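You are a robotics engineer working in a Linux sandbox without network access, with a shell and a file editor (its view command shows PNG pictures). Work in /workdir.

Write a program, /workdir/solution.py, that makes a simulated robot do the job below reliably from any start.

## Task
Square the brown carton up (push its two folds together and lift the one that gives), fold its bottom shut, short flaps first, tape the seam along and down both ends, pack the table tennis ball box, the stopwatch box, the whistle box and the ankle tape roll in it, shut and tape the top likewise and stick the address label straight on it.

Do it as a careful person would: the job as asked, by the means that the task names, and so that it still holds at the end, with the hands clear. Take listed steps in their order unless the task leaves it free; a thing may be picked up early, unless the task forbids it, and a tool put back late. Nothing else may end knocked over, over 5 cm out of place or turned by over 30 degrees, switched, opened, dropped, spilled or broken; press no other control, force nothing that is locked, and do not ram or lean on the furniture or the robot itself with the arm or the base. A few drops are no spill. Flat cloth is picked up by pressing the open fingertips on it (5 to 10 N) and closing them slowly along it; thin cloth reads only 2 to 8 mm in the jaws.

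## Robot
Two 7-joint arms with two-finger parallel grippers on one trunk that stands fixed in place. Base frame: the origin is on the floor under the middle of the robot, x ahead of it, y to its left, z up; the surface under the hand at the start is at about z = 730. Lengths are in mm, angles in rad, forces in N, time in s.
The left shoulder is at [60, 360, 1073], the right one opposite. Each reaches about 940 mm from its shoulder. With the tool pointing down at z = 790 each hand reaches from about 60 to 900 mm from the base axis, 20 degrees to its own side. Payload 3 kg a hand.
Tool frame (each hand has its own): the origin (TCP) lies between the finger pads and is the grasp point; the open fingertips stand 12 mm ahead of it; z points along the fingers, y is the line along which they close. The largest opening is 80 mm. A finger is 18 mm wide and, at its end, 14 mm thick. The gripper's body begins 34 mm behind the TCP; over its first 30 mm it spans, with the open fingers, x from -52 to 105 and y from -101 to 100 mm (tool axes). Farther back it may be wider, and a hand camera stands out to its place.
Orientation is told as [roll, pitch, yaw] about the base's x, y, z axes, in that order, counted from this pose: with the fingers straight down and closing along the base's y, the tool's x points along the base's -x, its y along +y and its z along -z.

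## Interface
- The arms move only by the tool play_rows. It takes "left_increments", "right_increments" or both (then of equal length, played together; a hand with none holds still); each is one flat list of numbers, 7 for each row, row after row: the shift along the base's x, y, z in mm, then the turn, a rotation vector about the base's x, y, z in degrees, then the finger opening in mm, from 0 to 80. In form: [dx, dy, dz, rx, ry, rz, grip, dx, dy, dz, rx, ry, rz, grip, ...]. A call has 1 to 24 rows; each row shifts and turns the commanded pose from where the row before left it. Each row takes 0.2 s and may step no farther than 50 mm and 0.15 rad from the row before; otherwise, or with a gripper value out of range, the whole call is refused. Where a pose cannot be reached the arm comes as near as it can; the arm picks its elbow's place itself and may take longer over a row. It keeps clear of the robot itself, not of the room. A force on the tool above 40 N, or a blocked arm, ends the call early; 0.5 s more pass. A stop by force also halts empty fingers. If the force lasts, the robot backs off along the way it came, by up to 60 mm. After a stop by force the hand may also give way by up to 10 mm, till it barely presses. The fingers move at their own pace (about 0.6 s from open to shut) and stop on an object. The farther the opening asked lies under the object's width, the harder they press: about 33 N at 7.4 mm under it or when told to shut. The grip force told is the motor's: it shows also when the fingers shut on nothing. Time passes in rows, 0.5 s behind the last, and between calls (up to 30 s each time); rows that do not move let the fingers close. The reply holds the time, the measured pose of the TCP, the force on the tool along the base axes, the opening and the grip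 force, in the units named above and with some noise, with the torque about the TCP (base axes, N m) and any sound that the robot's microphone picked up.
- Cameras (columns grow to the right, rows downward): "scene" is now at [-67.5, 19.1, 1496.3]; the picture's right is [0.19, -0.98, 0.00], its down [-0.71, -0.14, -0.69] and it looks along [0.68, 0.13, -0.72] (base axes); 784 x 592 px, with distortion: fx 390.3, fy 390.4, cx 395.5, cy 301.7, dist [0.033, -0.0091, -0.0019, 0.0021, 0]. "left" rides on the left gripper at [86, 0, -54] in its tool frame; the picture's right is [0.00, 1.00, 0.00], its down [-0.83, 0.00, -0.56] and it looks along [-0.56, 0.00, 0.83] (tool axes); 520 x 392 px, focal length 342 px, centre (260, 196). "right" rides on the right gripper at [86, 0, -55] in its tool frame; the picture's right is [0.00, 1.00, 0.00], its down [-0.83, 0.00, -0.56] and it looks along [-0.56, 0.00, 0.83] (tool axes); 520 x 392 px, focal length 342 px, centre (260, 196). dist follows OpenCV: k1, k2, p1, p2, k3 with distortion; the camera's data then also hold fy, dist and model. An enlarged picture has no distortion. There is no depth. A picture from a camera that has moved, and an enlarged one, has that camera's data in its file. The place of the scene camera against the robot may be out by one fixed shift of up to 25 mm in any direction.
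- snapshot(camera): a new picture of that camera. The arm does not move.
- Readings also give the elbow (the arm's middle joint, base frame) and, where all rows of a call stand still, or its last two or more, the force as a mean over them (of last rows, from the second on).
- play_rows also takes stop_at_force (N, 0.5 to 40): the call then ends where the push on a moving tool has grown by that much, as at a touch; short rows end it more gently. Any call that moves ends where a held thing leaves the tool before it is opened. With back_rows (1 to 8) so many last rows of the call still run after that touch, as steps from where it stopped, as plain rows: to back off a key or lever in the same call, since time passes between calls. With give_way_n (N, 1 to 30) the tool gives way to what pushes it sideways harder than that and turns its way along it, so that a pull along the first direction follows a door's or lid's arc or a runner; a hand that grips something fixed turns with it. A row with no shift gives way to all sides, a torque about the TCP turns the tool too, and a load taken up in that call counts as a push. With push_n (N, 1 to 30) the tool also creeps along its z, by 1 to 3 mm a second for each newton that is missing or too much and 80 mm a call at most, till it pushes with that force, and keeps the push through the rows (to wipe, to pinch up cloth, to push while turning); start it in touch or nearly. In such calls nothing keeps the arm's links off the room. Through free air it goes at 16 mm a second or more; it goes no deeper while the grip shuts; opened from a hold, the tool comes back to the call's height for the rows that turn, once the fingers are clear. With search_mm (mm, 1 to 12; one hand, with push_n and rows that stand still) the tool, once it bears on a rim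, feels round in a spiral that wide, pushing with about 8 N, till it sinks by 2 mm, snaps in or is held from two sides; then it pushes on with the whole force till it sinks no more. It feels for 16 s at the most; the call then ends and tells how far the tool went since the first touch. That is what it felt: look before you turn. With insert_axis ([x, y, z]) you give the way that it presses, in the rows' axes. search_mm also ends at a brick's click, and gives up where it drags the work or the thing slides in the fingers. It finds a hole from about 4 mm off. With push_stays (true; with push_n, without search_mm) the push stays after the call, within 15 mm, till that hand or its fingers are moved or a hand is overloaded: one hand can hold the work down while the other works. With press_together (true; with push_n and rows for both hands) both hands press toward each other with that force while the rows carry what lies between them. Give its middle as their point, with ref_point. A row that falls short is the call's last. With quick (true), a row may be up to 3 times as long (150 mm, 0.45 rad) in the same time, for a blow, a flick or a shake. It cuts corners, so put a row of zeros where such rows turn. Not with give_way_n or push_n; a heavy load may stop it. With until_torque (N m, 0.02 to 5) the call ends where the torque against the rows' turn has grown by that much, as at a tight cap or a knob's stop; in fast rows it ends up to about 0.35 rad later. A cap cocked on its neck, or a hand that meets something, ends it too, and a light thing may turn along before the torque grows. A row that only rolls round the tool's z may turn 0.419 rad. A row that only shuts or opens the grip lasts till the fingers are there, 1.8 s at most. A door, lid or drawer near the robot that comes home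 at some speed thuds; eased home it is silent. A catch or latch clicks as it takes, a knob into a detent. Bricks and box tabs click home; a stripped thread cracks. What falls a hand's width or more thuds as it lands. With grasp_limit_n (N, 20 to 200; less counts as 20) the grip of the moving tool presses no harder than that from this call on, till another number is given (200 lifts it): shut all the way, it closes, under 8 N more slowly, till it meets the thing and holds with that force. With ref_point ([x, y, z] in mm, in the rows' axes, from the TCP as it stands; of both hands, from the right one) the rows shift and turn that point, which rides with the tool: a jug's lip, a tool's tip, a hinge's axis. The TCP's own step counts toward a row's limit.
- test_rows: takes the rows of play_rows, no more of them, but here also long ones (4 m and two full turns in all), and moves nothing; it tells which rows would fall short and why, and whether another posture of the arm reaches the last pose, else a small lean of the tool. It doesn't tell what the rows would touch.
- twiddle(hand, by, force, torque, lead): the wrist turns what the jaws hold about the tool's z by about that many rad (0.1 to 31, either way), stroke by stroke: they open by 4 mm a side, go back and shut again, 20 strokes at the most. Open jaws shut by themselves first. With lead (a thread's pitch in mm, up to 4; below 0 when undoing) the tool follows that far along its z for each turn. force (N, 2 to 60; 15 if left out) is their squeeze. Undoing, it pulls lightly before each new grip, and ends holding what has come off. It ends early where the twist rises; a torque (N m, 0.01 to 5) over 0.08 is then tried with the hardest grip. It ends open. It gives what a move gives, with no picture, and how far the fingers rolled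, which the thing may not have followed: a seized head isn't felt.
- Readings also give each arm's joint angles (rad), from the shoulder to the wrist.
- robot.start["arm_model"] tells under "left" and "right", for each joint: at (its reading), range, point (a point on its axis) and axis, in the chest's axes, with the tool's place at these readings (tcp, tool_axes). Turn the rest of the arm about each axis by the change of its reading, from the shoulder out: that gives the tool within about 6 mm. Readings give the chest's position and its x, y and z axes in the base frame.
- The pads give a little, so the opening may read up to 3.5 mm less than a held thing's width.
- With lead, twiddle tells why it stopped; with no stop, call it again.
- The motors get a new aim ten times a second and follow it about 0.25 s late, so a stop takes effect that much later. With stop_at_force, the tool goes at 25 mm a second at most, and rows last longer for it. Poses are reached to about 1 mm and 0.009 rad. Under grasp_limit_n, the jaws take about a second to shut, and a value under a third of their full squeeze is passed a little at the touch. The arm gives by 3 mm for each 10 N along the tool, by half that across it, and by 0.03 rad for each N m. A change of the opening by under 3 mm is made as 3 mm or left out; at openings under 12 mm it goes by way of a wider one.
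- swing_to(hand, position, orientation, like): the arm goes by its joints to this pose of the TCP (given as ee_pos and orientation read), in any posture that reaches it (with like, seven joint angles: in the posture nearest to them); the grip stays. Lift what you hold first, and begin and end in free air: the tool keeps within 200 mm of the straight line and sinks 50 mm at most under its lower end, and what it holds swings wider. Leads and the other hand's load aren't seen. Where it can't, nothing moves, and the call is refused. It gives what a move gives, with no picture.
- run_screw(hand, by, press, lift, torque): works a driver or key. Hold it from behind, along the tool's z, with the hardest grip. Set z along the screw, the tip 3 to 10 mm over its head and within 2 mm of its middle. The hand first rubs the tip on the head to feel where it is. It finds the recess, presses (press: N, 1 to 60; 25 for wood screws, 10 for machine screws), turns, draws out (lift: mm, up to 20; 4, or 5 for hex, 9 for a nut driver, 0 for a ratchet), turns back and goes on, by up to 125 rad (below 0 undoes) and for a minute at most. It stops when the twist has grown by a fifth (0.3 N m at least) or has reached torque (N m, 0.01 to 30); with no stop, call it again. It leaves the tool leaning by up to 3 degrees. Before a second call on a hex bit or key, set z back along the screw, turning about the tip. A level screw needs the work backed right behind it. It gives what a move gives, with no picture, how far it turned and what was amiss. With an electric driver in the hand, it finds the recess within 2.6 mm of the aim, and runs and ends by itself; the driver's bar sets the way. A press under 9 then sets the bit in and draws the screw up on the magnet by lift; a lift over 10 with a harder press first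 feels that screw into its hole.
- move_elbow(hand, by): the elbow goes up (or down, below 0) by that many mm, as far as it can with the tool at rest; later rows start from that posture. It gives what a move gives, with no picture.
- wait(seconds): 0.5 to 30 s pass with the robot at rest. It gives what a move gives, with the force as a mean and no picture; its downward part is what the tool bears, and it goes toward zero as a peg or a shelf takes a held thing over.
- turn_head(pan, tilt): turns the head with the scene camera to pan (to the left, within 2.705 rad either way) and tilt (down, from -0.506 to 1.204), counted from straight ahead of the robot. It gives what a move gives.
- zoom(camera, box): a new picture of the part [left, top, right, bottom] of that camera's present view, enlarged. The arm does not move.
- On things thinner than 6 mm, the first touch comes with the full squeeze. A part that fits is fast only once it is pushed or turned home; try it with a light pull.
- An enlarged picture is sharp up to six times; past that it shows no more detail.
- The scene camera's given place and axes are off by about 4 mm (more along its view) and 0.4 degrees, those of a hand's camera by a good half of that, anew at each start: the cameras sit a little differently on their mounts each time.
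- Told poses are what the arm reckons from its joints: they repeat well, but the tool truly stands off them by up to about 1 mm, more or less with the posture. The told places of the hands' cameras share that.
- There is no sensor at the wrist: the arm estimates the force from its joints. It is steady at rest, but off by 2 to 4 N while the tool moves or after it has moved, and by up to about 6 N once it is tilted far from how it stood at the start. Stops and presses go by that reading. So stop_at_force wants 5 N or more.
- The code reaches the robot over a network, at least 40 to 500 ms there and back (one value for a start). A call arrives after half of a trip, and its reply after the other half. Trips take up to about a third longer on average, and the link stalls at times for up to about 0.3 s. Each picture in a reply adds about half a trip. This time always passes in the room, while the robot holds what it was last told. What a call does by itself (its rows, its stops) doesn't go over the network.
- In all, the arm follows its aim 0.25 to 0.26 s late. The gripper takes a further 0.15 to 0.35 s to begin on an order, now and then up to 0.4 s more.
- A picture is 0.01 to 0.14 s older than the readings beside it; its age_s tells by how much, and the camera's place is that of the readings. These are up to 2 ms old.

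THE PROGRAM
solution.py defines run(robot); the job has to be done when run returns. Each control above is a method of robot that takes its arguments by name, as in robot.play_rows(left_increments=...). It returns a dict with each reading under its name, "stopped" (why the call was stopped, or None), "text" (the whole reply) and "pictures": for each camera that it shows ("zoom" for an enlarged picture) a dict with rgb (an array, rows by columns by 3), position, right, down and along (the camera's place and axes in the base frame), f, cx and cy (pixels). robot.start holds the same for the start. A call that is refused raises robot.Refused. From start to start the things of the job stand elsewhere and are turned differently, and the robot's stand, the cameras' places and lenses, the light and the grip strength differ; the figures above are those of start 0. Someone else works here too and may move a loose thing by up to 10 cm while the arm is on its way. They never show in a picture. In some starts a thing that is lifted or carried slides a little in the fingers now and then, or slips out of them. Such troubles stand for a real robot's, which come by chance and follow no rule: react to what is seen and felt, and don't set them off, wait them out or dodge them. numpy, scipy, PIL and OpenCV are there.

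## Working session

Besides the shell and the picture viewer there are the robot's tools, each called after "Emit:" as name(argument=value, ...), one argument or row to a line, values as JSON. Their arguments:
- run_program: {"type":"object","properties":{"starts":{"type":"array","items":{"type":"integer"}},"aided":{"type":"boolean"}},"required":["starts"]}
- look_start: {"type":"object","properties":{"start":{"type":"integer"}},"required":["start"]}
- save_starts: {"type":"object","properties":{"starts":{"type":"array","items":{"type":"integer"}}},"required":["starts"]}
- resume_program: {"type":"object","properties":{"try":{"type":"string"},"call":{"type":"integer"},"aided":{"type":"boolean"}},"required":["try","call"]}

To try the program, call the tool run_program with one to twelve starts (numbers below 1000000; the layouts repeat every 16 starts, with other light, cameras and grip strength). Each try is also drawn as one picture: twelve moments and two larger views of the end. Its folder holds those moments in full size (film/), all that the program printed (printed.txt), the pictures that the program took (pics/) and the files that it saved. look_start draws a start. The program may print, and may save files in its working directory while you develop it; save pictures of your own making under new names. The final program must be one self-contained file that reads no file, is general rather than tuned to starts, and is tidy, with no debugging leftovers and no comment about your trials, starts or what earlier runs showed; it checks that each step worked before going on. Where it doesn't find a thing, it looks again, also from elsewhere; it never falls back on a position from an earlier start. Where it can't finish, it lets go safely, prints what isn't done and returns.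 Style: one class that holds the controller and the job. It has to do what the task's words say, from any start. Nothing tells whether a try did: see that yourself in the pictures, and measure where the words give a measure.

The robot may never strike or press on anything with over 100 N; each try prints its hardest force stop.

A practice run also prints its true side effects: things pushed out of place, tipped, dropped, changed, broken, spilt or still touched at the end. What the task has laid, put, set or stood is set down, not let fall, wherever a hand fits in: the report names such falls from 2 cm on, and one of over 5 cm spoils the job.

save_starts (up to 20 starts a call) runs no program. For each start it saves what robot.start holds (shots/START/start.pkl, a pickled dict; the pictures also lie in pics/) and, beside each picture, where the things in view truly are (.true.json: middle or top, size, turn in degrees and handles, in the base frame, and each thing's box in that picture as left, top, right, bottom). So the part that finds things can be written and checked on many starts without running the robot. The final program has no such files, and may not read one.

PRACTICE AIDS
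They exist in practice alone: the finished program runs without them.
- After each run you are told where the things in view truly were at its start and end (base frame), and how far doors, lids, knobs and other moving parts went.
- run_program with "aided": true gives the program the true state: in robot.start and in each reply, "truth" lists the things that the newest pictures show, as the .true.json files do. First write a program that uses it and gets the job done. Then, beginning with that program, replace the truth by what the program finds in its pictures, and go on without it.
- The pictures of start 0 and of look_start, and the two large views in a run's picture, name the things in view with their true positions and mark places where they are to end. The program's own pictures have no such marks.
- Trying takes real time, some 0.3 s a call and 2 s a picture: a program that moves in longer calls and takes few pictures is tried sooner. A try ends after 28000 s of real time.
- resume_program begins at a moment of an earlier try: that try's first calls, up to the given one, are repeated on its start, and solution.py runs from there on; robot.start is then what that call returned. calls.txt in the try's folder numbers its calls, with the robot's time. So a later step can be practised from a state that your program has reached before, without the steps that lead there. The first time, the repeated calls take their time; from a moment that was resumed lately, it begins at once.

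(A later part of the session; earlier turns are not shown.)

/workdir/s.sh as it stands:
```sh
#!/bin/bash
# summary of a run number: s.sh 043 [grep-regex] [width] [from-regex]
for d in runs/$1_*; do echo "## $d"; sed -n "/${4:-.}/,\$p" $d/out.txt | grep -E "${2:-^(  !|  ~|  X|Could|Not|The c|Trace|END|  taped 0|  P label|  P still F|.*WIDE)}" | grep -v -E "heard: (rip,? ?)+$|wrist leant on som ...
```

Emit:
run_program(
  starts=[32,33,34,35,36,37,38,39],
  aided=true,
)

```text
start 32: the program ran to its end; ended at 761 s after 422 calls; force stops 0; side effects: none; picture: runs/066_start32/film.png
truly, at the start (base frame, mm): brown carton middle [569.0, 22.0, 732.0], turned -92.0 degrees; table tennis ball box middle [531.0, 422.0, 761.0], turned 3.0 degrees; brown carton inside top [525.0, 24.0, 813.0], turned -92.0 degrees; stopwatch box middle [580.0, 344.0, 755.0], turned 3.0 degrees; whistle box middle [470.0, 344.0, 754.0], turned 3.0 degrees; ankle tape roll middle [504.0, 271.0, 759.0], turned 3.0 degrees; address label middle [732.0, 255.0, 805.0], turned -88.0 degrees; gear board middle [535.0, 347.0, 735.0], turned 3.0 degrees; brown carton back bottom flap middle [473.0, -134.0, 741.0], turned to 0.0 degrees (shut 90.0, open 0.0); brown carton front bottom flap middle [478.0, 25.0, 732.0], turned to 0.0 degrees (shut 90.0, open 0.0); brown carton right bottom flap middle [476.0, -165.0, 735.0], turned to -0.0 degrees (shut 90.0, open 0.0); brown carton left bottom flap middle [483.0, 55.0, 738.0], turned to 0.0 degrees (shut 90.0, open 0.0); brown carton back wall middle [564.0, -137.0, 741.0], turned to 178.0 degrees (shut 90.0, open 0.0); brown carton left wall middle [570.0, 53.0, 738.0], turned to 2.0 degrees (shut 90.0, open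 0.0); brown carton back top flap middle [655.0, -140.0, 741.0], turned to 0.0 degrees (shut 90.0, open 0.0); brown carton left top flap middle [658.0, 50.0, 738.0], turned to 0.0 degrees (shut 90.0, open 0.0)
truly, at the end (base frame, mm): brown carton middle [551.0, 50.0, 782.0], turned 21.0 degrees; address label middle [566.0, 6.0, 835.0], turned -68.0 degrees; gear board middle [535.0, 347.0, 735.0], turned 3.0 degrees; red tape gun middle [608.0, -352.0, 769.0], turned 3.0 degrees; brown carton left top flap middle [514.0, -53.0, 829.0], turned to 90.0 degrees (shut 90.0, open 0.0); tape gun board middle [614.0, -357.0, 735.0], turned -87.0 degrees; brown carton back top flap middle [595.0, -65.0, 833.0], turned to 90.2 degrees (shut 90.0, open 0.0); brown carton left wall middle [476.0, -67.0, 782.0], turned to 90.0 degrees (shut 90.0, open 0.0); brown carton back wall middle [610.0, -103.0, 782.0], turned to 90.0 degrees (shut 90.0, open 0.0); brown carton front top flap middle [565.0, 12.0, 833.0], turned to 90.2 degrees (shut 90.0, open 0.0); blue plug middle [713.0, 404.0, 737.0], turned 90.0 degrees; brown carton left bottom flap middle [514.0, -53.0, 735.0], turned to 89.7 degrees (shut 90.0, open 0.0)
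truly, parts that move: brown carton back bottom flap turns from 90 (shut) to 0 (open) degrees: 0 at the start, -3.9 to 90.3 on the way, 90 at the end; brown carton front bottom flap turns from 90 (shut) to 0 (open) degrees: 0 at the start, -0.7 to 90.3 on the way, 90 at the end; brown carton right bottom flap turns from 90 (shut) to 0 (open) degrees: -0 at the start, -0 to 122.2 on the way, 89.7 at the end; brown carton left bottom flap turns from 90 (shut) to 0 (open) degrees: 0 at the start, 0 to 122.8 on the way, 89.7 at the end; brown carton back wall turns from 90 (shut) to 0 (open) degrees: 178 at the start, 45 to 178 on the way, 90 at the end; brown carton left wall turns from 90 (shut) to 0 (open) degrees: 2 at the start, 2 to 135 on the way, 90 at the end; brown carton back top flap turns from 90 (shut) to 0 (open) degrees: 0 at the start, -9.5 to 90.3 on the way, 90.2 at the end; brown carton left top flap turns from 90 (shut) to 0 (open) degrees: 0 at the start, -1.5 to 116.5 on the way, 90 at the end

start 33: the program ran to its end; ended at 753 s after 394 calls; force stops 0; side effects: none; picture: runs/066_start33/film.png
truly, at the start (base frame, mm): brown carton middle [658.0, 55.0, 732.0], turned -90.0 degrees; table tennis ball box middle [514.0, 314.0, 761.0], turned 95.0 degrees; brown carton inside top [613.0, 55.0, 813.0], turned -90.0 degrees; stopwatch box middle [590.0, 366.0, 755.0], turned 95.0 degrees; whistle box middle [595.0, 256.0, 754.0], turned 95.0 degrees; ankle tape roll middle [666.0, 293.0, 759.0], turned 95.0 degrees; address label middle [797.0, 295.0, 805.0], turned -90.0 degrees; gear board middle [589.0, 321.0, 735.0], turned 95.0 degrees; brown carton back wall middle [658.0, -105.0, 741.0], turned to 178.0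 degrees (shut 90.0, open 0.0); brown carton back bottom flap middle [567.0, -105.0, 741.0], turned to 0.0 degrees (shut 90.0, open 0.0); brown carton right bottom flap middle [571.0, -135.0, 735.0], turned to -0.0 degrees (shut 90.0, open 0.0); brown carton back top flap middle [749.0, -105.0, 741.0], turned to 0.0 degrees (shut 90.0, open 0.0); red tape gun middle [661.0, -335.0, 769.0], turned 0.0 degrees; brown carton left bottom flap middle [571.0, 85.0, 738.0], turned to 0.0 degrees (shut 90.0, open 0.0); blue plug middle [763.0, 454.0, 737.0], turned 90.0 degrees; brown carton front bottom flap middle [567.0, 55.0, 732.0], turned to 0.0 degrees (shut 90.0, open 0.0)
truly, at the end (base frame, mm): brown carton middle [561.0, 51.0, 782.0], turned 20.0 degrees; table tennis ball box middle [514.0, 314.0, 761.0], turned 95.0 degrees; stopwatch box middle [590.0, 366.0, 755.0], turned 95.0 degrees; whistle box middle [568.0, 281.0, 754.0], turned 96.0 degrees; ankle tape roll middle [666.0, 293.0, 759.0], turned 95.0 degrees; address label middle [797.0, 295.0, 805.0], turned -90.0 degrees; brown carton left top flap middle [484.0, -64.0, 870.0], turned to -0.0 degrees (shut 90.0, open 0.0); brown carton back top flap middle [616.0, -102.0, 874.0], turned to 0.9 degrees (shut 90.0, open 0.0); brown carton front top flap middle [561.0, 51.0, 874.0], turned to 0.4 degrees (shut 90.0, open 0.0); gear board middle [589.0, 321.0, 735.0], turned 95.0 degrees; red tape gun middle [664.0, -335.0, 769.0], turned 0.0 degrees; brown carton left wall middle [484.0, -64.0, 782.0], turned to 90.1 degrees (shut 90.0, open 0.0); tape gun board middle [668.0, -340.0, 735.0], turned -90.0 degrees; brown carton back wall middle [617.0, -103.0, 782.0], turned to 89.9 degrees (shut 90.0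, open 0.0); brown carton left bottom flap middle [522.0, -51.0, 736.0], turned to 90.0 degrees (shut 90.0, open 0.0)
truly, parts that move: brown carton back wall turns from 90 (shut) to 0 (open) degrees: 178 at the start, 45 to 178 on the way, 89.9 at the end; brown carton back bottom flap turns from 90 (shut) to 0 (open) degrees: 0 at the start, -4.8 to 90.3 on the way, 90.2 at the end; brown carton right bottom flap turns from 90 (shut) to 0 (open) degrees: -0 at the start, -0 to 122.4 on the way, 90 at the end; brown carton back top flap turns from 90 (shut) to 0 (open) degrees: 0 at the start, 0 to 4.1 on the way, 0.9 at the end; brown carton left bottom flap turns from 90 (shut) to 0 (open) degrees: 0 at the start, 0 to 122.4 on the way, 90 at the end; brown carton front bottom flap turns from 90 (shut) to 0 (open) degrees: 0 at the start, -0.4 to 90.3 on the way, 90.3 at the end; brown carton left wall turns from 90 (shut) to 0 (open) degrees: 2 at the start, 2 to 135 on the way, 90.1 at the end; brown carton front top flap turns from 90 (shut) to 0 (open) degrees: 0 at the start, 0 to 1.7 on the way, 0.4 at the end

start 34: the program ran to its end; ended at 779 s after 409 calls; force stops 0; side effects: none; picture: runs/066_start34/film.png
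truly, at the start (base frame, mm): brown carton middle [566.0, -69.0, 732.0], turned 17.0 degrees; table tennis ball box middle [550.0, 274.0, 761.0], turned -175.0 degrees; brown carton inside top [579.0, -111.0, 813.0], turned 17.0 degrees; stopwatch box middle [498.0, 350.0, 755.0], turned -175.0 degrees; whistle box middle [608.0, 355.0, 754.0], turned -175.0 degrees; ankle tape roll middle [571.0, 426.0, 759.0], turned -175.0 degrees; address label middle [735.0, 213.0, 805.0], turned -68.0 degrees; brown carton left wall middle [537.0, -78.0, 738.0], turned to 2.0 degrees (shut 90.0, open 0.0); gear board middle [543.0, 349.0, 735.0], turned -175.0 degrees; brown carton left bottom flap middle [563.0, -161.0, 738.0], turned to 0.0 degrees (shut 90.0, open 0.0); brown carton left top flap middle [511.0, 6.0, 738.0], turned to 0.0 degrees (shut 90.0, open 0.0); brown carton front bottom flap middle [593.0, -156.0, 732.0], turned to 0.0 degrees (shut 90.0, open 0.0); brown carton front top flap middle [539.0, 19.0, 732.0], turned to 0.0 degrees (shut 90.0, open 0.0); brown carton back wall middle [719.0, -21.0, 741.0], turned to 178.0 degrees (shut 90.0, open 0.0); brown carton back bottom flap middle [746.0, -109.0, 741.0], turned to 0.0 degrees (shut 90.0, open 0.0); brown carton back top flap middle [692.0, 66.0, 741.0], turned to 0.0 degrees (shut 90.0, open 0.0)
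truly, at the end (base frame, mm): brown carton middle [551.0, 48.0, 782.0], turned 21.0 degrees; address label middle [565.0, 7.0, 836.0], turned -69.0 degrees; gear board middle [543.0, 349.0, 735.0], turned -175.0 degrees; red tape gun middle [618.0, -356.0, 769.0], turned -7.0 degrees; brown carton left top flap middle [514.0, -54.0, 829.0], turned to 90.0 degrees (shut 90.0, open 0.0); tape gun board middle [623.0, -362.0, 735.0], turned -98.0 degrees; brown carton back top flap middle [594.0, -67.0, 833.0], turned to 90.2 degrees (shut 90.0, open 0.0); brown carton left wall middle [476.0, -68.0, 782.0], turned to 90.1 degrees (shut 90.0, open 0.0); brown carton back wall middle [609.0, -105.0, 782.0], turned to 89.9 degrees (shut 90.0, open 0.0); brown carton front top flap middle [566.0, 10.0, 833.0], turned to 90.3 degrees (shut 90.0, open 0.0); blue plug middle [713.0, 404.0, 737.0], turned 90.0 degrees; brown carton left bottom flap middle [514.0, -54.0, 735.0], turned to 89.7 degrees (shut 90.0, open 0.0); blue plug middle [713.0, 436.0, 737.0], turned 90.0 degrees
truly, parts that move: brown carton left wall turns from 90 (shut) to 0 (open) degrees: 2 at the start, 2 to 135 on the way, 90.1 at the end; brown carton left bottom flap turns from 90 (shut) to 0 (open) degrees: 0 at the start, 0 to 123.1 on the way, 89.7 at the end; brown carton left top flap turns from 90 (shut) to 0 (open) degrees: 0 at the start, -1.5 to 116.2 on the way, 90 at the end; brown carton front bottom flap turns from 90 (shut) to 0 (open) degrees: 0 at the start, -1.1 to 90.3 on the way, 90 at the end; brown carton front top flap turns from 90 (shut) to 0 (open) degrees: 0 at the start, -2.5 to 90.3 on the way, 90.3 at the end; brown carton back wall turns from 90 (shut) to 0 (open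) degrees: 178 at the start, 45 to 178 on the way, 89.9 at the end; brown carton back bottom flap turns from 90 (shut) to 0 (open) degrees: 0 at the start, -4.2 to 90.3 on the way, 90 at the end; brown carton back top flap turns from 90 (shut) to 0 (open) degrees: 0 at the start, -10.4 to 90.3 on the way, 90.2 at the end

start 35: the program ran to its end; ended at 853 s after 426 calls; force stops 0; side effects: none; picture: runs/066_start35/film.png
truly, at the start (base frame, mm): brown carton middle [573.0, 63.0, 732.0], turned -75.0 degrees; table tennis ball box middle [614.0, 327.0, 761.0], turned -86.0 degrees; brown carton inside top [530.0, 51.0, 813.0], turned -75.0 degrees; stopwatch box middle [537.0, 277.0, 755.0], turned -86.0 degrees; whistle box middle [535.0, 387.0, 754.0], turned -86.0 degrees; ankle tape roll middle [463.0, 352.0, 759.0], turned -86.0 degrees; address label middle [736.0, 272.0, 805.0], turned -108.0 degrees; brown carton back bottom flap middle [525.0, -115.0, 741.0], turned to 0.0 degrees (shut 90.0, open 0.0); brown carton right bottom flap middle [537.0, -144.0, 735.0], turned to -0.0 degrees (shut 90.0, open 0.0); gear board middle [539.0, 322.0, 735.0], turned -86.0 degrees; brown carton front bottom flap middle [485.0, 39.0, 732.0], turned to 0.0 degrees (shut 90.0, open 0.0); brown carton back wall middle [614.0, -92.0, 741.0], turned to 178.0 degrees (shut 90.0, open 0.0); brown carton left bottom flap middle [481.0, 69.0, 738.0], turned to 0.0 degrees (shut 90.0, open 0.0); brown carton left wall middle [565.0, 92.0, 738.0], turned to 2.0 degrees (shut 90.0, open 0.0); blue plug middle [713.0, 454.0, 737.0], turned 90.0 degrees; blue plug middle [713.0, 486.0, 737.0], turned 90.0 degrees
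truly, at the end (base frame, mm): brown carton middle [552.0, 50.0, 782.0], turned 22.0 degrees; address label middle [568.0, 8.0, 835.0], turned -68.0 degrees; gear board middle [539.0, 322.0, 735.0], turned -86.0 degrees; red tape gun middle [616.0, -359.0, 769.0], turned 3.0 degrees; brown carton left top flap middle [515.0, -53.0, 829.0], turned to 90.0 degrees (shut 90.0, open 0.0); tape gun board middle [622.0, -364.0, 735.0], turned -87.0 degrees; brown carton back top flap middle [597.0, -65.0, 833.0], turned to 90.2 degrees (shut 90.0, open 0.0); brown carton left wall middle [478.0, -68.0, 782.0], turned to 90.0 degrees (shut 90.0, open 0.0); brown carton back wall middle [612.0, -103.0, 782.0], turned to 90.0 degrees (shut 90.0, open 0.0); brown carton front top flap middle [567.0, 12.0, 833.0], turned to 90.3 degrees (shut 90.0, open 0.0); brown carton left bottom flap middle [515.0, -53.0, 735.0], turned to 89.7 degrees (shut 90.0, open 0.0)
truly, parts that move: brown carton back bottom flap turns from 90 (shut) to 0 (open) degrees: 0 at the start, -4.2 to 90.3 on the way, 90 at the end; brown carton right bottom flap turns from 90 (shut) to 0 (open) degrees: -0 at the start, -0 to 122.5 on the way, 89.7 at the end; brown carton front bottom flap turns from 90 (shut) to 0 (open) degrees: 0 at the start, -0.9 to 90.3 on the way, 90 at the end; brown carton back wall turns from 90 (shut) to 0 (open) degrees: 178 at the start, 45 to 178 on the way, 90 at the end; brown carton left bottom flap turns from 90 (shut) to 0 (open) degrees: 0 at the start, 0 to 122.3 on the way, 89.7 at the end; brown carton left wall turns from 90 (shut) to 0 (open) degrees: 2 at the start, 2 to 135 on the way, 90 at the end; brown carton back top flap turns from 90 (shut) to 0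 (open) degrees: 0 at the start, -10.3 to 90.3 on the way, 90.2 at the end; brown carton front top flap turns from 90 (shut) to 0 (open) degrees: 0 at the start, -2.6 to 90.3 on the way, 90.3 at the end

start 36: the program ran to its end; ended at 439 s after 233 calls; force stops 0; side effects: parcel gun is still touched; parcel front bottom is still touched; picture: runs/066_start36/film.png
truly, at the start (base frame, mm): brown carton middle [410.0, 133.0, 732.0], turned -94.0 degrees; table tennis ball box middle [324.0, 408.0, 761.0], turned 85.0 degrees; brown carton inside top [365.0, 136.0, 813.0], turned -94.0 degrees; stopwatch box middle [408.0, 445.0, 755.0], turned 85.0 degrees; whistle box middle [393.0, 336.0, 754.0], turned 85.0 degrees; ankle tape roll middle [469.0, 359.0, 759.0], turned 85.0 degrees; address label middle [589.0, 260.0, 805.0], turned -70.0 degrees; brown carton left top flap middle [499.0, 158.0, 738.0], turned to 0.0 degrees (shut 90.0, open 0.0); brown carton front top flap middle [501.0, 127.0, 732.0], turned to 0.0 degrees (shut 90.0, open 0.0); label feeder middle [613.0, 269.0, 767.0], turned -70.0 degrees; carton leaflet middle [831.0, 91.0, 863.0], turned -85.0 degrees; brown carton back top flap middle [491.0, -32.0, 741.0], turned to 0.0 degrees (shut 90.0, open 0.0); brown carton left wall middle [412.0, 163.0, 738.0], turned to 2.0 degrees (shut 90.0, open 0.0); gear board middle [399.0, 401.0, 735.0], turned 85.0 degrees; brown carton back wall middle [400.0, -27.0, 741.0], turned to 178.0 degrees (shut 90.0, open 0.0); brown carton left bottom flap middle [324.0, 168.0, 738.0], turned to 0.0 degrees (shut 90.0, open 0.0)
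truly, at the end (base frame, mm): brown carton middle [519.0, 44.0, 861.0], turned -152.0 degrees; table tennis ball box middle [324.0, 408.0, 761.0], turned 85.0 degrees; brown carton inside top [557.0, -28.0, 906.0], turned -152.0 degrees; stopwatch box middle [408.0, 445.0, 755.0], turned 85.0 degrees; whistle box middle [393.0, 336.0, 754.0], turned 85.0 degrees; ankle tape roll middle [469.0, 359.0, 759.0], turned 85.0 degrees; address label middle [589.0, 260.0, 805.0], turned -70.0 degrees; brown carton front bottom flap middle [538.0, 8.0, 912.0], turned to 90.3 degrees (shut 90.0, open 0.0); red tape gun middle [475.0, -337.0, 837.0], turned 5.0 degrees; brown carton left bottom flap middle [620.0, 5.0, 908.0], turned to 90.0 degrees (shut 90.0, open 0.0); brown carton right bottom flap middle [494.0, -62.0, 908.0], turned to 90.0 degrees (shut 90.0, open 0.0); brown carton back bottom flap middle [577.0, -65.0, 912.0], turned to 90.2 degrees (shut 90.0, open 0.0); tape gun board middle [478.0, -341.0, 735.0], turned -86.0 degrees; brown carton left wall middle [656.0, 24.0, 861.0], turned to 90.0 degrees (shut 90.0, open 0.0); brown carton right wall middle [458.0, -81.0, 861.0], turned to 90.0 degrees (shut 90.0, open 0.0); brown carton back wall middle [596.0, -101.0, 861.0], turned to 90.0 degrees (shut 90.0, open 0.0)
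truly, parts that move: brown carton left top flap turns from 90 (shut) to 0 (open) degrees: 0 at the start, 0 to 0 on the way, 0 at the end; brown carton front top flap turns from 90 (shut) to 0 (open) degrees: 0 at the start, -0.3 to 1.3 on the way, -0.3 at the end; brown carton back top flap turns from 90 (shut) to 0 (open) degrees: 0 at the start, 0 to 4.1 on the way, 1.4 at the end; brown carton left wall turns from 90 (shut) to 0 (open) degrees: 2 at the start, 2 to 135 on the way, 90 at the end; brown carton back wall turns from 90 (shut) to 0 (open) degrees: 178 at the start, 45 to 178 on the way, 90 at the end; brown carton left bottom flap turns from 90 (shut) to 0 (open) degrees: 0 at the start, 0 to 123.8 on the way, 90 at the end; brown carton front bottom flap turns from 90 (shut) to 0 (open) degrees: 0 at the start, -1.2 to 90.3 on the way, 90.3 at the end; brown carton back bottom flap turns from 90 (shut) to 0 (open) degrees: 0 at the start, -4.5 to 90.3 on the way, 90.2 at the end

start 37: the program ran to its end; ended at 916 s after 403 calls; force stops 0; side effects: none; picture: runs/066_start37/film.png
truly, at the start (base frame, mm): brown carton middle [608.0, 5.0, 732.0], turned -90.0 degrees; table tennis ball box middle [633.0, 260.0, 761.0], turned -90.0 degrees; brown carton inside top [563.0, 5.0, 813.0], turned -90.0 degrees; stopwatch box middle [553.0, 215.0, 755.0], turned -90.0 degrees; whistle box middle [558.0, 325.0, 754.0], turned -90.0 degrees; ankle tape roll middle [484.0, 295.0, 759.0], turned -90.0 degrees; address label middle [747.0, 245.0, 805.0], turned -90.0 degrees; gear board middle [558.0, 260.0, 735.0], turned -90.0 degrees; brown carton back bottom flap middle [517.0, -155.0, 741.0], turned to 0.0 degrees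 (shut 90.0, open 0.0); brown carton front bottom flap middle [517.0, 5.0, 732.0], turned to 0.0 degrees (shut 90.0, open 0.0); blue plug middle [713.0, 404.0, 737.0], turned 90.0 degrees; brown carton left bottom flap middle [521.0, 35.0, 738.0], turned to 0.0 degrees (shut 90.0, open 0.0); blue plug middle [713.0, 436.0, 737.0], turned 90.0 degrees; yellow plug middle [713.0, 464.0, 737.0], turned 90.0 degrees; brown carton right bottom flap middle [521.0, -185.0, 735.0], turned to -0.0 degrees (shut 90.0, open 0.0); yellow plug middle [713.0, 496.0, 737.0], turned 90.0 degrees
truly, at the end (base frame, mm): brown carton middle [549.0, 23.0, 782.0], turned 22.0 degrees; address label middle [565.0, -18.0, 835.0], turned -69.0 degrees; brown carton left top flap middle [513.0, -79.0, 829.0], turned to 90.0 degrees (shut 90.0, open 0.0); red tape gun middle [614.0, -384.0, 769.0], turned 0.0 degrees; gear board middle [558.0, 260.0, 735.0], turned -90.0 degrees; brown carton back top flap middle [594.0, -91.0, 833.0], turned to 90.2 degrees (shut 90.0, open 0.0); brown carton left wall middle [475.0, -94.0, 782.0], turned to 90.0 degrees (shut 90.0, open 0.0); tape gun board middle [618.0, -390.0, 735.0], turned -90.0 degrees; brown carton back wall middle [609.0, -129.0, 782.0], turned to 90.0 degrees (shut 90.0, open 0.0); brown carton front top flap middle [564.0, -14.0, 833.0], turned to 90.3 degrees (shut 90.0, open 0.0); brown carton left bottom flap middle [513.0, -79.0, 735.0], turned to 89.7 degrees (shut 90.0, open 0.0); brown carton right top flap middle [645.0, -27.0, 829.0], turned to 90.0 degrees (shut 90.0, open 0.0); blue plug middle [713.0, 404.0, 737.0], turned 90.0 degrees; blue plug middle [713.0, 436.0, 737.0], turned 90.0 degrees
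truly, parts that move: brown carton back bottom flap turns from 90 (shut) to 0 (open) degrees: 0 at the start, -4.1 to 90.3 on the way, 90 at the end; brown carton front bottom flap turns from 90 (shut) to 0 (open) degrees: 0 at the start, -1.3 to 90.3 on the way, 90 at the end; brown carton left bottom flap turns from 90 (shut) to 0 (open) degrees: 0 at the start, 0 to 123.9 on the way, 89.7 at the end; brown carton right bottom flap turns from 90 (shut) to 0 (open) degrees: -0 at the start, -0 to 122.7 on the way, 89.7 at the end; brown carton back wall turns from 90 (shut) to 0 (open) degrees: 178 at the start, 45 to 178 on the way, 90 at the end; brown carton left wall turns from 90 (shut) to 0 (open) degrees: 2 at the start, 2 to 135 on the way, 90 at the end; brown carton back top flap turns from 90 (shut) to 0 (open) degrees: 0 at the start, -10 to 90.3 on the way, 90.2 at the end; brown carton left top flap turns from 90 (shut) to 0 (open) degrees: 0 at the start, -0.8 to 116.9 on the way, 90 at the end

start 38: the program ran to its end; ended at 544 s after 344 calls; force stops 0; side effects: none; picture: runs/066_start38/film.png
truly, at the start (base frame, mm): table tennis ball box middle [627.0, 344.0, 761.0], turned -99.0 degrees; brown carton inside top [512.0, 43.0, 813.0], turned -71.0 degrees; stopwatch box middle [541.0, 312.0, 755.0], turned -99.0 degrees; whistle box middle [563.0, 420.0, 754.0], turned -99.0 degrees; ankle tape roll middle [485.0, 402.0, 759.0], turned -99.0 degrees; address label middle [759.0, 338.0, 805.0], turned -110.0 degrees; gear board middle [553.0, 356.0, 735.0], turned -99.0 degrees; brown carton left bottom flap middle [462.0, 57.0, 738.0], turned to 0.0 degrees (shut 90.0, open 0.0); brown carton front bottom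 flap middle [468.0, 27.0, 732.0], turned to 0.0 degrees (shut 90.0, open 0.0); blue plug middle [713.0, 504.0, 737.0], turned 90.0 degrees; brown carton back bottom flap middle [521.0, -124.0, 741.0], turned to 0.0 degrees (shut 90.0, open 0.0); blue plug middle [713.0, 536.0, 737.0], turned 90.0 degrees; yellow plug middle [713.0, 564.0, 737.0], turned 90.0 degrees; brown carton left wall middle [545.0, 86.0, 738.0], turned to 2.0 degrees (shut 90.0, open 0.0); yellow plug middle [713.0, 596.0, 737.0], turned 90.0 degrees; brown carton back wall middle [607.0, -94.0, 741.0], turned to 178.0 degrees (shut 90.0, open 0.0)
truly, at the end (base frame, mm): brown carton middle [567.0, 52.0, 782.0], turned 18.0 degrees; table tennis ball box middle [511.0, -56.0, 758.0], turned -70.0 degrees; stopwatch box middle [563.0, 177.0, 745.0], turned -89.0 degrees; whistle box middle [563.0, 420.0, 754.0], turned -99.0 degrees; ankle tape roll middle [485.0, 402.0, 759.0], turned -99.0 degrees; address label middle [759.0, 338.0, 805.0], turned -110.0 degrees; brown carton left top flap middle [485.0, -61.0, 870.0], turned to -1.2 degrees (shut 90.0, open 0.0); brown carton back top flap middle [618.0, -105.0, 874.0], turned to -1.5 degrees (shut 90.0, open 0.0); gear board middle [553.0, 356.0, 735.0], turned -99.0 degrees; red tape gun middle [615.0, -328.0, 769.0], turned 6.0 degrees; brown carton front top flap middle [566.0, 53.0, 874.0], turned to -1.4 degrees (shut 90.0, open 0.0); tape gun board middle [622.0, -332.0, 735.0], turned -84.0 degrees; brown carton left wall middle [486.0, -61.0, 782.0], turned to 90.1 degrees (shut 90.0, open 0.0); brown carton back wall middle [617.0, -104.0, 782.0], turned to 89.9 degrees (shut 90.0, open 0.0)
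truly, parts that move: brown carton left bottom flap turns from 90 (shut) to 0 (open) degrees: 0 at the start, 0 to 123.7 on the way, 89.9 at the end; brown carton front bottom flap turns from 90 (shut) to 0 (open) degrees: 0 at the start, -0.5 to 90.3 on the way, 90.2 at the end; brown carton back bottom flap turns from 90 (shut) to 0 (open) degrees: 0 at the start, -4.6 to 90.3 on the way, 90.2 at the end; brown carton left wall turns from 90 (shut) to 0 (open) degrees: 2 at the start, 2 to 135 on the way, 90.1 at the end; brown carton back wall turns from 90 (shut) to 0 (open) degrees: 178 at the start, 45 to 178 on the way, 89.9 at the end; brown carton left top flap turns from 90 (shut) to 0 (open) degrees: 0 at the start, -1.2 to 0 on the way, -1.2 at the end; brown carton front top flap turns from 90 (shut) to 0 (open) degrees: 0 at the start, -2.3 to 1.5 on the way, -1.4 at the end; brown carton back top flap turns from 90 (shut) to 0 (open) degrees: 0 at the start, -7.7 to 3.5 on the way, -1.5 at the end

start 39: the program ran to its end; ended at 739 s after 450 calls; force stops 0; side effects: none; picture: runs/066_start39/film.png
truly, at the start (base frame, mm): brown carton middle [535.0, 53.0, 732.0], turned -80.0 degrees; table tennis ball box middle [518.0, 293.0, 761.0], turned -95.0 degrees; brown carton inside top [491.0, 45.0, 813.0], turned -80.0 degrees; stopwatch box middle [435.0, 256.0, 755.0], turned -95.0 degrees; whistle box middle [449.0, 365.0, 754.0], turned -95.0 degrees; ankle tape roll middle [373.0, 342.0, 759.0], turned -95.0 degrees; address label middle [671.0, 261.0, 805.0], turned -90.0 degrees; gear board middle [444.0, 300.0, 735.0], turned -95.0 degrees; blue plug middle [613.0, 454.0, 737.0], turned 90.0 degrees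; brown carton back bottom flap middle [472.0, -120.0, 741.0], turned to 0.0 degrees (shut 90.0, open 0.0); brown carton front bottom flap middle [445.0, 37.0, 732.0], turned to 0.0 degrees (shut 90.0, open 0.0); blue plug middle [613.0, 486.0, 737.0], turned 90.0 degrees; brown carton left bottom flap middle [443.0, 68.0, 738.0], turned to 0.0 degrees (shut 90.0, open 0.0); yellow plug middle [613.0, 514.0, 737.0], turned 90.0 degrees; brown carton back wall middle [562.0, -104.0, 741.0], turned to 178.0 degrees (shut 90.0, open 0.0); yellow plug middle [613.0, 546.0, 737.0], turned 90.0 degrees
truly, at the end (base frame, mm): brown carton middle [560.0, 47.0, 782.0], turned 15.0 degrees; table tennis ball box middle [498.0, -58.0, 758.0], turned -73.0 degrees; stopwatch box middle [663.0, -21.0, 752.0], turned -73.0 degrees; whistle box middle [449.0, 365.0, 754.0], turned -95.0 degrees; ankle tape roll middle [373.0, 342.0, 759.0], turned -95.0 degrees; address label middle [671.0, 261.0, 805.0], turned -90.0 degrees; red tape gun middle [513.0, -328.0, 769.0], turned 2.0 degrees; brown carton back top flap middle [602.0, -112.0, 874.0], turned to -1.5 degrees (shut 90.0, open 0.0); brown carton left top flap middle [472.0, -61.0, 870.0], turned to -1.4 degrees (shut 90.0, open 0.0); gear board middle [444.0, 300.0, 735.0], turned -95.0 degrees; tape gun board middle [517.0, -333.0, 735.0], turned -88.0 degrees; brown carton front top flap middle [560.0, 48.0, 874.0], turned to -1.5 degrees (shut 90.0, open 0.0); brown carton back wall middle [602.0, -111.0, 782.0], turned to 89.9 degrees (shut 90.0, open 0.0); brown carton left wall middle [473.0, -60.0, 782.0], turned to 90.1 degrees (shut 90.0, open 0.0); blue plug middle [613.0, 454.0, 737.0], turned 90.0 degrees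; label feeder middle [697.0, 261.0, 767.0], turned -90.0 degrees
truly, parts that move: brown carton back bottom flap turns from 90 (shut) to 0 (open) degrees: 0 at the start, -4.4 to 90.3 on the way, 90.1 at the end; brown carton front bottom flap turns from 90 (shut) to 0 (open) degrees: 0 at the start, -0.8 to 90.3 on the way, 90.1 at the end; brown carton left bottom flap turns from 90 (shut) to 0 (open) degrees: 0 at the start, 0 to 122.2 on the way, 89.9 at the end; brown carton back wall turns from 90 (shut) to 0 (open) degrees: 178 at the start, 45 to 178 on the way, 89.9 at the end; brown carton left wall turns from 90 (shut) to 0 (open) degrees: 2 at the start, 2 to 135 on the way, 90.1 at the end; brown carton back top flap turns from 90 (shut) to 0 (open) degrees: 0 at the start, -10.4 to 3.5 on the way, -1.5 at the end; brown carton left top flap turns from 90 (shut) to 0 (open) degrees: 0 at the start, -1.5 to 0 on the way, -1.4 at the end; brown carton right bottom flap turns from 90 (shut) to 0 (open) degrees: -0 at the start, -0 to 122.8 on the way, 89.9 at the end
```

```bash
cd /workdir; ./s.sh 066 | grep -v "heard: snap$"
```

```text
## runs/066_start32
P still False 0.50 0.50
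P still False 0.52 0.52
P still False 0.51 0.52
P still False 0.52 0.53
~ c213 stopwatch box moved (10,55,0) t 0
P still False 0.30 0.30
~ c393 address label moved (7,0,12) t 0
P label 0.85 (-1.6,36.5,0.2)
The carton is packed, taped and labelled.
END t760.3 real1012
## runs/066_start33
~ c44 whistle box moved (-27,25,0) t 0
! c169 stopped in row 9 (left hand): changed by as much as was asked; cp now lies on the row's line, as far along as the tool got
! c178 stopped in row 9 (left hand): changed by as much as was asked; cp now lies on the row's line, as far along as the tool got
! c187 stopped in row 9 (left hand): changed by as much as was asked; cp now lies on the row's line, as far along as the tool got
! c196 stopped in row 9 (left hand): changed by as much as was asked; cp now lies on the row's line, as far along as the tool got
! c205 stopped in row 9 (left hand): changed by as much as was asked; cp now lies on the row's line, as far along as the tool got
! c214 stopped in row 9 (left hand): changed by as much as was asked; cp now lies on the row's line, as far along as the tool got
X 
Could not pack the table tennis ball box: the table tennis ball box could not be taken
! c227 stopped in row 9 (left hand): changed by as much as was asked; cp now lies on the row's line, as far along as the tool got
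! c236 stopped in row 9 (left hand): changed by as much as was asked; cp now lies on the row's line, as far along as the tool got
! c245 stopped in row 9 (left hand): changed by as much as was asked; cp now lies on the row's line, as far along as the tool got
! c254 stopped in row 9 (left hand): changed by as much as was asked; cp now lies on the row's line, as far along as the tool got
! c263 stopped in row 9 (left hand): changed by as much as was asked; cp now lies on the row's line, as far along as the tool got
! c272 stopped in row 9 (left hand): changed by as much as was asked; cp now lies on the row's line, as far along as the tool got
X 
Could not pack the table tennis ball box: the table tennis ball box could not be taken
! c285 stopped in row 9 (left hand): changed by as much as was asked; cp now lies on the row's line, as far along as the tool got
! c294 stopped in row 9 (left hand): changed by as much as was asked; cp now lies on the row's line, as far along as the tool got
! c303 stopped in row 9 (left hand): changed by as much as was asked; cp now lies on the row's line, as far along as the tool got
! c312 stopped in row 9 (left hand): changed by as much as was asked; cp now lies on the row's line, as far along as the tool got
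! c321 stopped in row 9 (left hand): changed by as much as was asked; cp now lies on the row's line, as far along as the tool got
! c330 stopped in row 9 (left hand): changed by as much as was asked; cp now lies on the row's line, as far along as the tool got
X 
Could not pack the table tennis ball box: the table tennis ball box could not be taken
! c343 stopped in row 9 (left hand): changed by as much as was asked; cp now lies on the row's line, as far along as the tool got
! c352 stopped in row 9 (left hand): changed by as much as was asked; cp now lies on the row's line, as far along as the tool got
! c361 stopped in row 9 (left hand): changed by as much as was asked; cp now lies on the row's line, as far along as the tool got
! c370 stopped in row 9 (left hand): changed by as much as was asked; cp now lies on the row's line, as far along as the tool got
! c379 stopped in row 9 (left hand): changed by as much as was asked; cp now lies on the row's line, as far along as the tool got
! c388 stopped in row 9 (left hand): changed by as much as was asked; cp now lies on the row's line, as far along as the tool got
X 
Could not pack the table tennis ball box: the table tennis ball box could not be taken
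Not done: pack the table tennis ball box, pack the stopwatch box, pack the whistle box, pack the ankle tape roll, set the carton straight for its top,
END t752.8 real760
## runs/066_start34
! c247 the left wrist leant on something, up to 10 N
! c248 the left wrist leant on something, up to 11 N
! c249 the left wrist leant on something, up to 11 N
~ c380 address label moved (9,5,14) t 0
P label 0.86 (-2.4,38.7,0.2)
The carton is packed, taped and labelled.
END t778.8 real1071
## runs/066_start35
~ c168 table tennis ball box moved (-16,-45,0) t 0
! c170 stopped in row 5 (left hand): changed by as much as was asked; cp now lies on the row's line, as far along as the tool got
! c179 stopped in row 9 (left hand): changed by as much as was asked; cp now lies on the row's line, as far along as the tool got
~ c190 table tennis ball box moved (3,-56,1) t 0
~ c191 stopwatch box moved (-7,-1,0) t 0
~ c201 table tennis ball box moved (5,0,0) t 0
! c259 the left wrist leant on something, up to 10 N
! c260 the left wrist leant on something, up to 10 N
! c364 heard: rip, snap, rip
! c365 heard: snap, rip, snap, rip, snap, rip, snap
~ c396 address label moved (2,0,24) t 41
P label 0.85 (-0.8,37.8,0.2)
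The carton is packed, taped and labelled.
END t852.4 real1114
## runs/066_start36
X call:1312 < swing:552 < put_gun_back:574 < tape_seam:1001
Could not tape the bottom: it found no way there; nothing moved
Could not take the hands away: it found no way there; nothing moved
X find_gun:645 < take_gun:936 < tape_seam:985
Could not tape the bottom: the tape gun is not to be seen
Could not take the hands away: it found no way there; nothing moved
X find_gun:645 < take_gun:936 < tape_seam:985
Could not tape the bottom: the tape gun is not to be seen
Could not take the hands away: it found no way there; nothing moved
~ c180 red tape gun moved (9,1,1) t 0
! c180 stopped in row 7 (right hand): changed by as much as was asked; cp now lies on the row's line, as far along as the tool got
X call:1312 < swing:552 < put_gun_back:574 < tape_seam:1001
Could not tape the bottom: it found no way there; nothing moved
Could not take the hands away: it found no way there; nothing moved
Not done: tape the bottom, turn the carton over, pack the table tennis ball box, pack the stopwatch box, pack the whistle box, pack the ankle tape rol
END t439.0 real652
## runs/066_start37
~ c136 red tape gun moved (3,1,2) t 1
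~ c168 table tennis ball box moved (-7,29,0) t 0
! c170 stopped in row 5 (left hand): changed by as much as was asked; cp now lies on the row's line, as far along as the tool got
! c239 the left wrist leant on something, up to 11 N
! c240 the left wrist leant on something, up to 12 N
! c241 the left wrist leant on something, up to 11 N
! c344 heard: rip, snap, rip
~ c374 address label moved (8,-1,12) t 0
P label 0.86 (-1.0,38.3,-0.7)
The carton is packed, taped and labelled.
END t914.2 real1156
## runs/066_start38
! c200 heard: thud | stopped in row 5 (left hand): the held thing left the tool; cp is now the measured one
X move:477 < move:1332 < set_down:1148 < pack:1128
Could not pack the stopwatch box: stopped in row 5 (left hand): the held thing left the tool; the commanded pose is now the measured one
P still False 0.41 0.41
P still False 0.42 0.42
X 
Could not pack the stopwatch box: the stopwatch box could not be taken
P still False 0.40 0.40
P still False 0.42 0.42
P still False 0.41 0.41
P still False 0.42 0.42
X 
Could not pack the stopwatch box: the stopwatch box could not be taken
P still False 0.44 0.44
P still False 0.41 0.41
P still False 0.42 0.42
P still False 0.41 0.41
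P still False 0.39 0.39
P still False 0.40 0.40
X 
Could not pack the stopwatch box: the stopwatch box could not be taken
Not done: pack the stopwatch box, pack the whistle box, pack the ankle tape roll, set the carton straight for its top, fold the short top flaps, fold 
END t544.0 real623
## runs/066_start39
! c225 stopped in row 9 (left hand): changed by as much as was asked; cp now lies on the row's line, as far along as the tool got
! c234 stopped in row 9 (left hand): changed by as much as was asked; cp now lies on the row's line, as far along as the tool got
! c243 stopped in row 9 (left hand): changed by as much as was asked; cp now lies on the row's line, as far along as the tool got
! c252 stopped in row 9 (left hand): changed by as much as was asked; cp now lies on the row's line, as far along as the tool got
! c261 stopped in row 9 (left hand): changed by as much as was asked; cp now lies on the row's line, as far along as the tool got
! c270 stopped in row 9 (left hand): changed by as much as was asked; cp now lies on the row's line, as far along as the tool got
X 
Could not pack the whistle box: the whistle box could not be taken
! c283 stopped in row 9 (left hand): changed by as much as was asked; cp now lies on the row's line, as far along as the tool got
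! c292 stopped in row 9 (left hand): changed by as much as was asked; cp now lies on the row's line, as far along as the tool got
! c301 stopped in row 9 (left hand): changed by as much as was asked; cp now lies on the row's line, as far along as the tool got
! c310 stopped in row 9 (left hand): changed by as much as was asked; cp now lies on the row's line, as far along as the tool got
! c319 stopped in row 9 (left hand): changed by as much as was asked; cp now lies on the row's line, as far along as the tool got
! c328 stopped in row 9 (left hand): changed by as much as was asked; cp now lies on the row's line, as far along as the tool got
X 
Could not pack the whistle box: the whistle box could not be taken
! c341 stopped in row 9 (left hand): changed by as much as was asked; cp now lies on the row's line, as far along as the tool got
! c350 stopped in row 9 (left hand): changed by as much as was asked; cp now lies on the row's line, as far along as the tool got
! c359 stopped in row 9 (left hand): changed by as much as was asked; cp now lies on the row's line, as far along as the tool got
! c368 stopped in row 9 (left hand): changed by as much as was asked; cp now lies on the row's line, as far along as the tool got
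! c377 stopped in row 9 (left hand): changed by as much as was asked; cp now lies on the row's line, as far along as the tool got
! c386 stopped in row 9 (left hand): changed by as much as was asked; cp now lies on the row's line, as far along as the tool got
X 
Could not pack the whistle box: the whistle box could not be taken
! c399 stopped in row 9 (left hand): changed by as much as was asked; cp now lies on the row's line, as far along as the tool got
! c408 stopped in row 9 (left hand): changed by as much as was asked; cp now lies on the row's line, as far along as the tool got
! c417 stopped in row 9 (left hand): changed by as much as was asked; cp now lies on the row's line, as far along as the tool got
! c426 stopped in row 9 (left hand): changed by as much as was asked; cp now lies on the row's line, as far along as the tool got
! c435 stopped in row 9 (left hand): changed by as much as was asked; cp now lies on the row's line, as far along as the tool got
! c444 stopped in row 9 (left hand): changed by as much as was asked; cp now lies on the row's line, as far along as the tool got
X 
Could not pack the whistle box: the whistle box could not be taken
Not done: pack the whistle box, pack the ankle tape roll, set the carton straight for its top, fold the short top flaps, fold the long top flaps, tape
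END t738.6 real814
```

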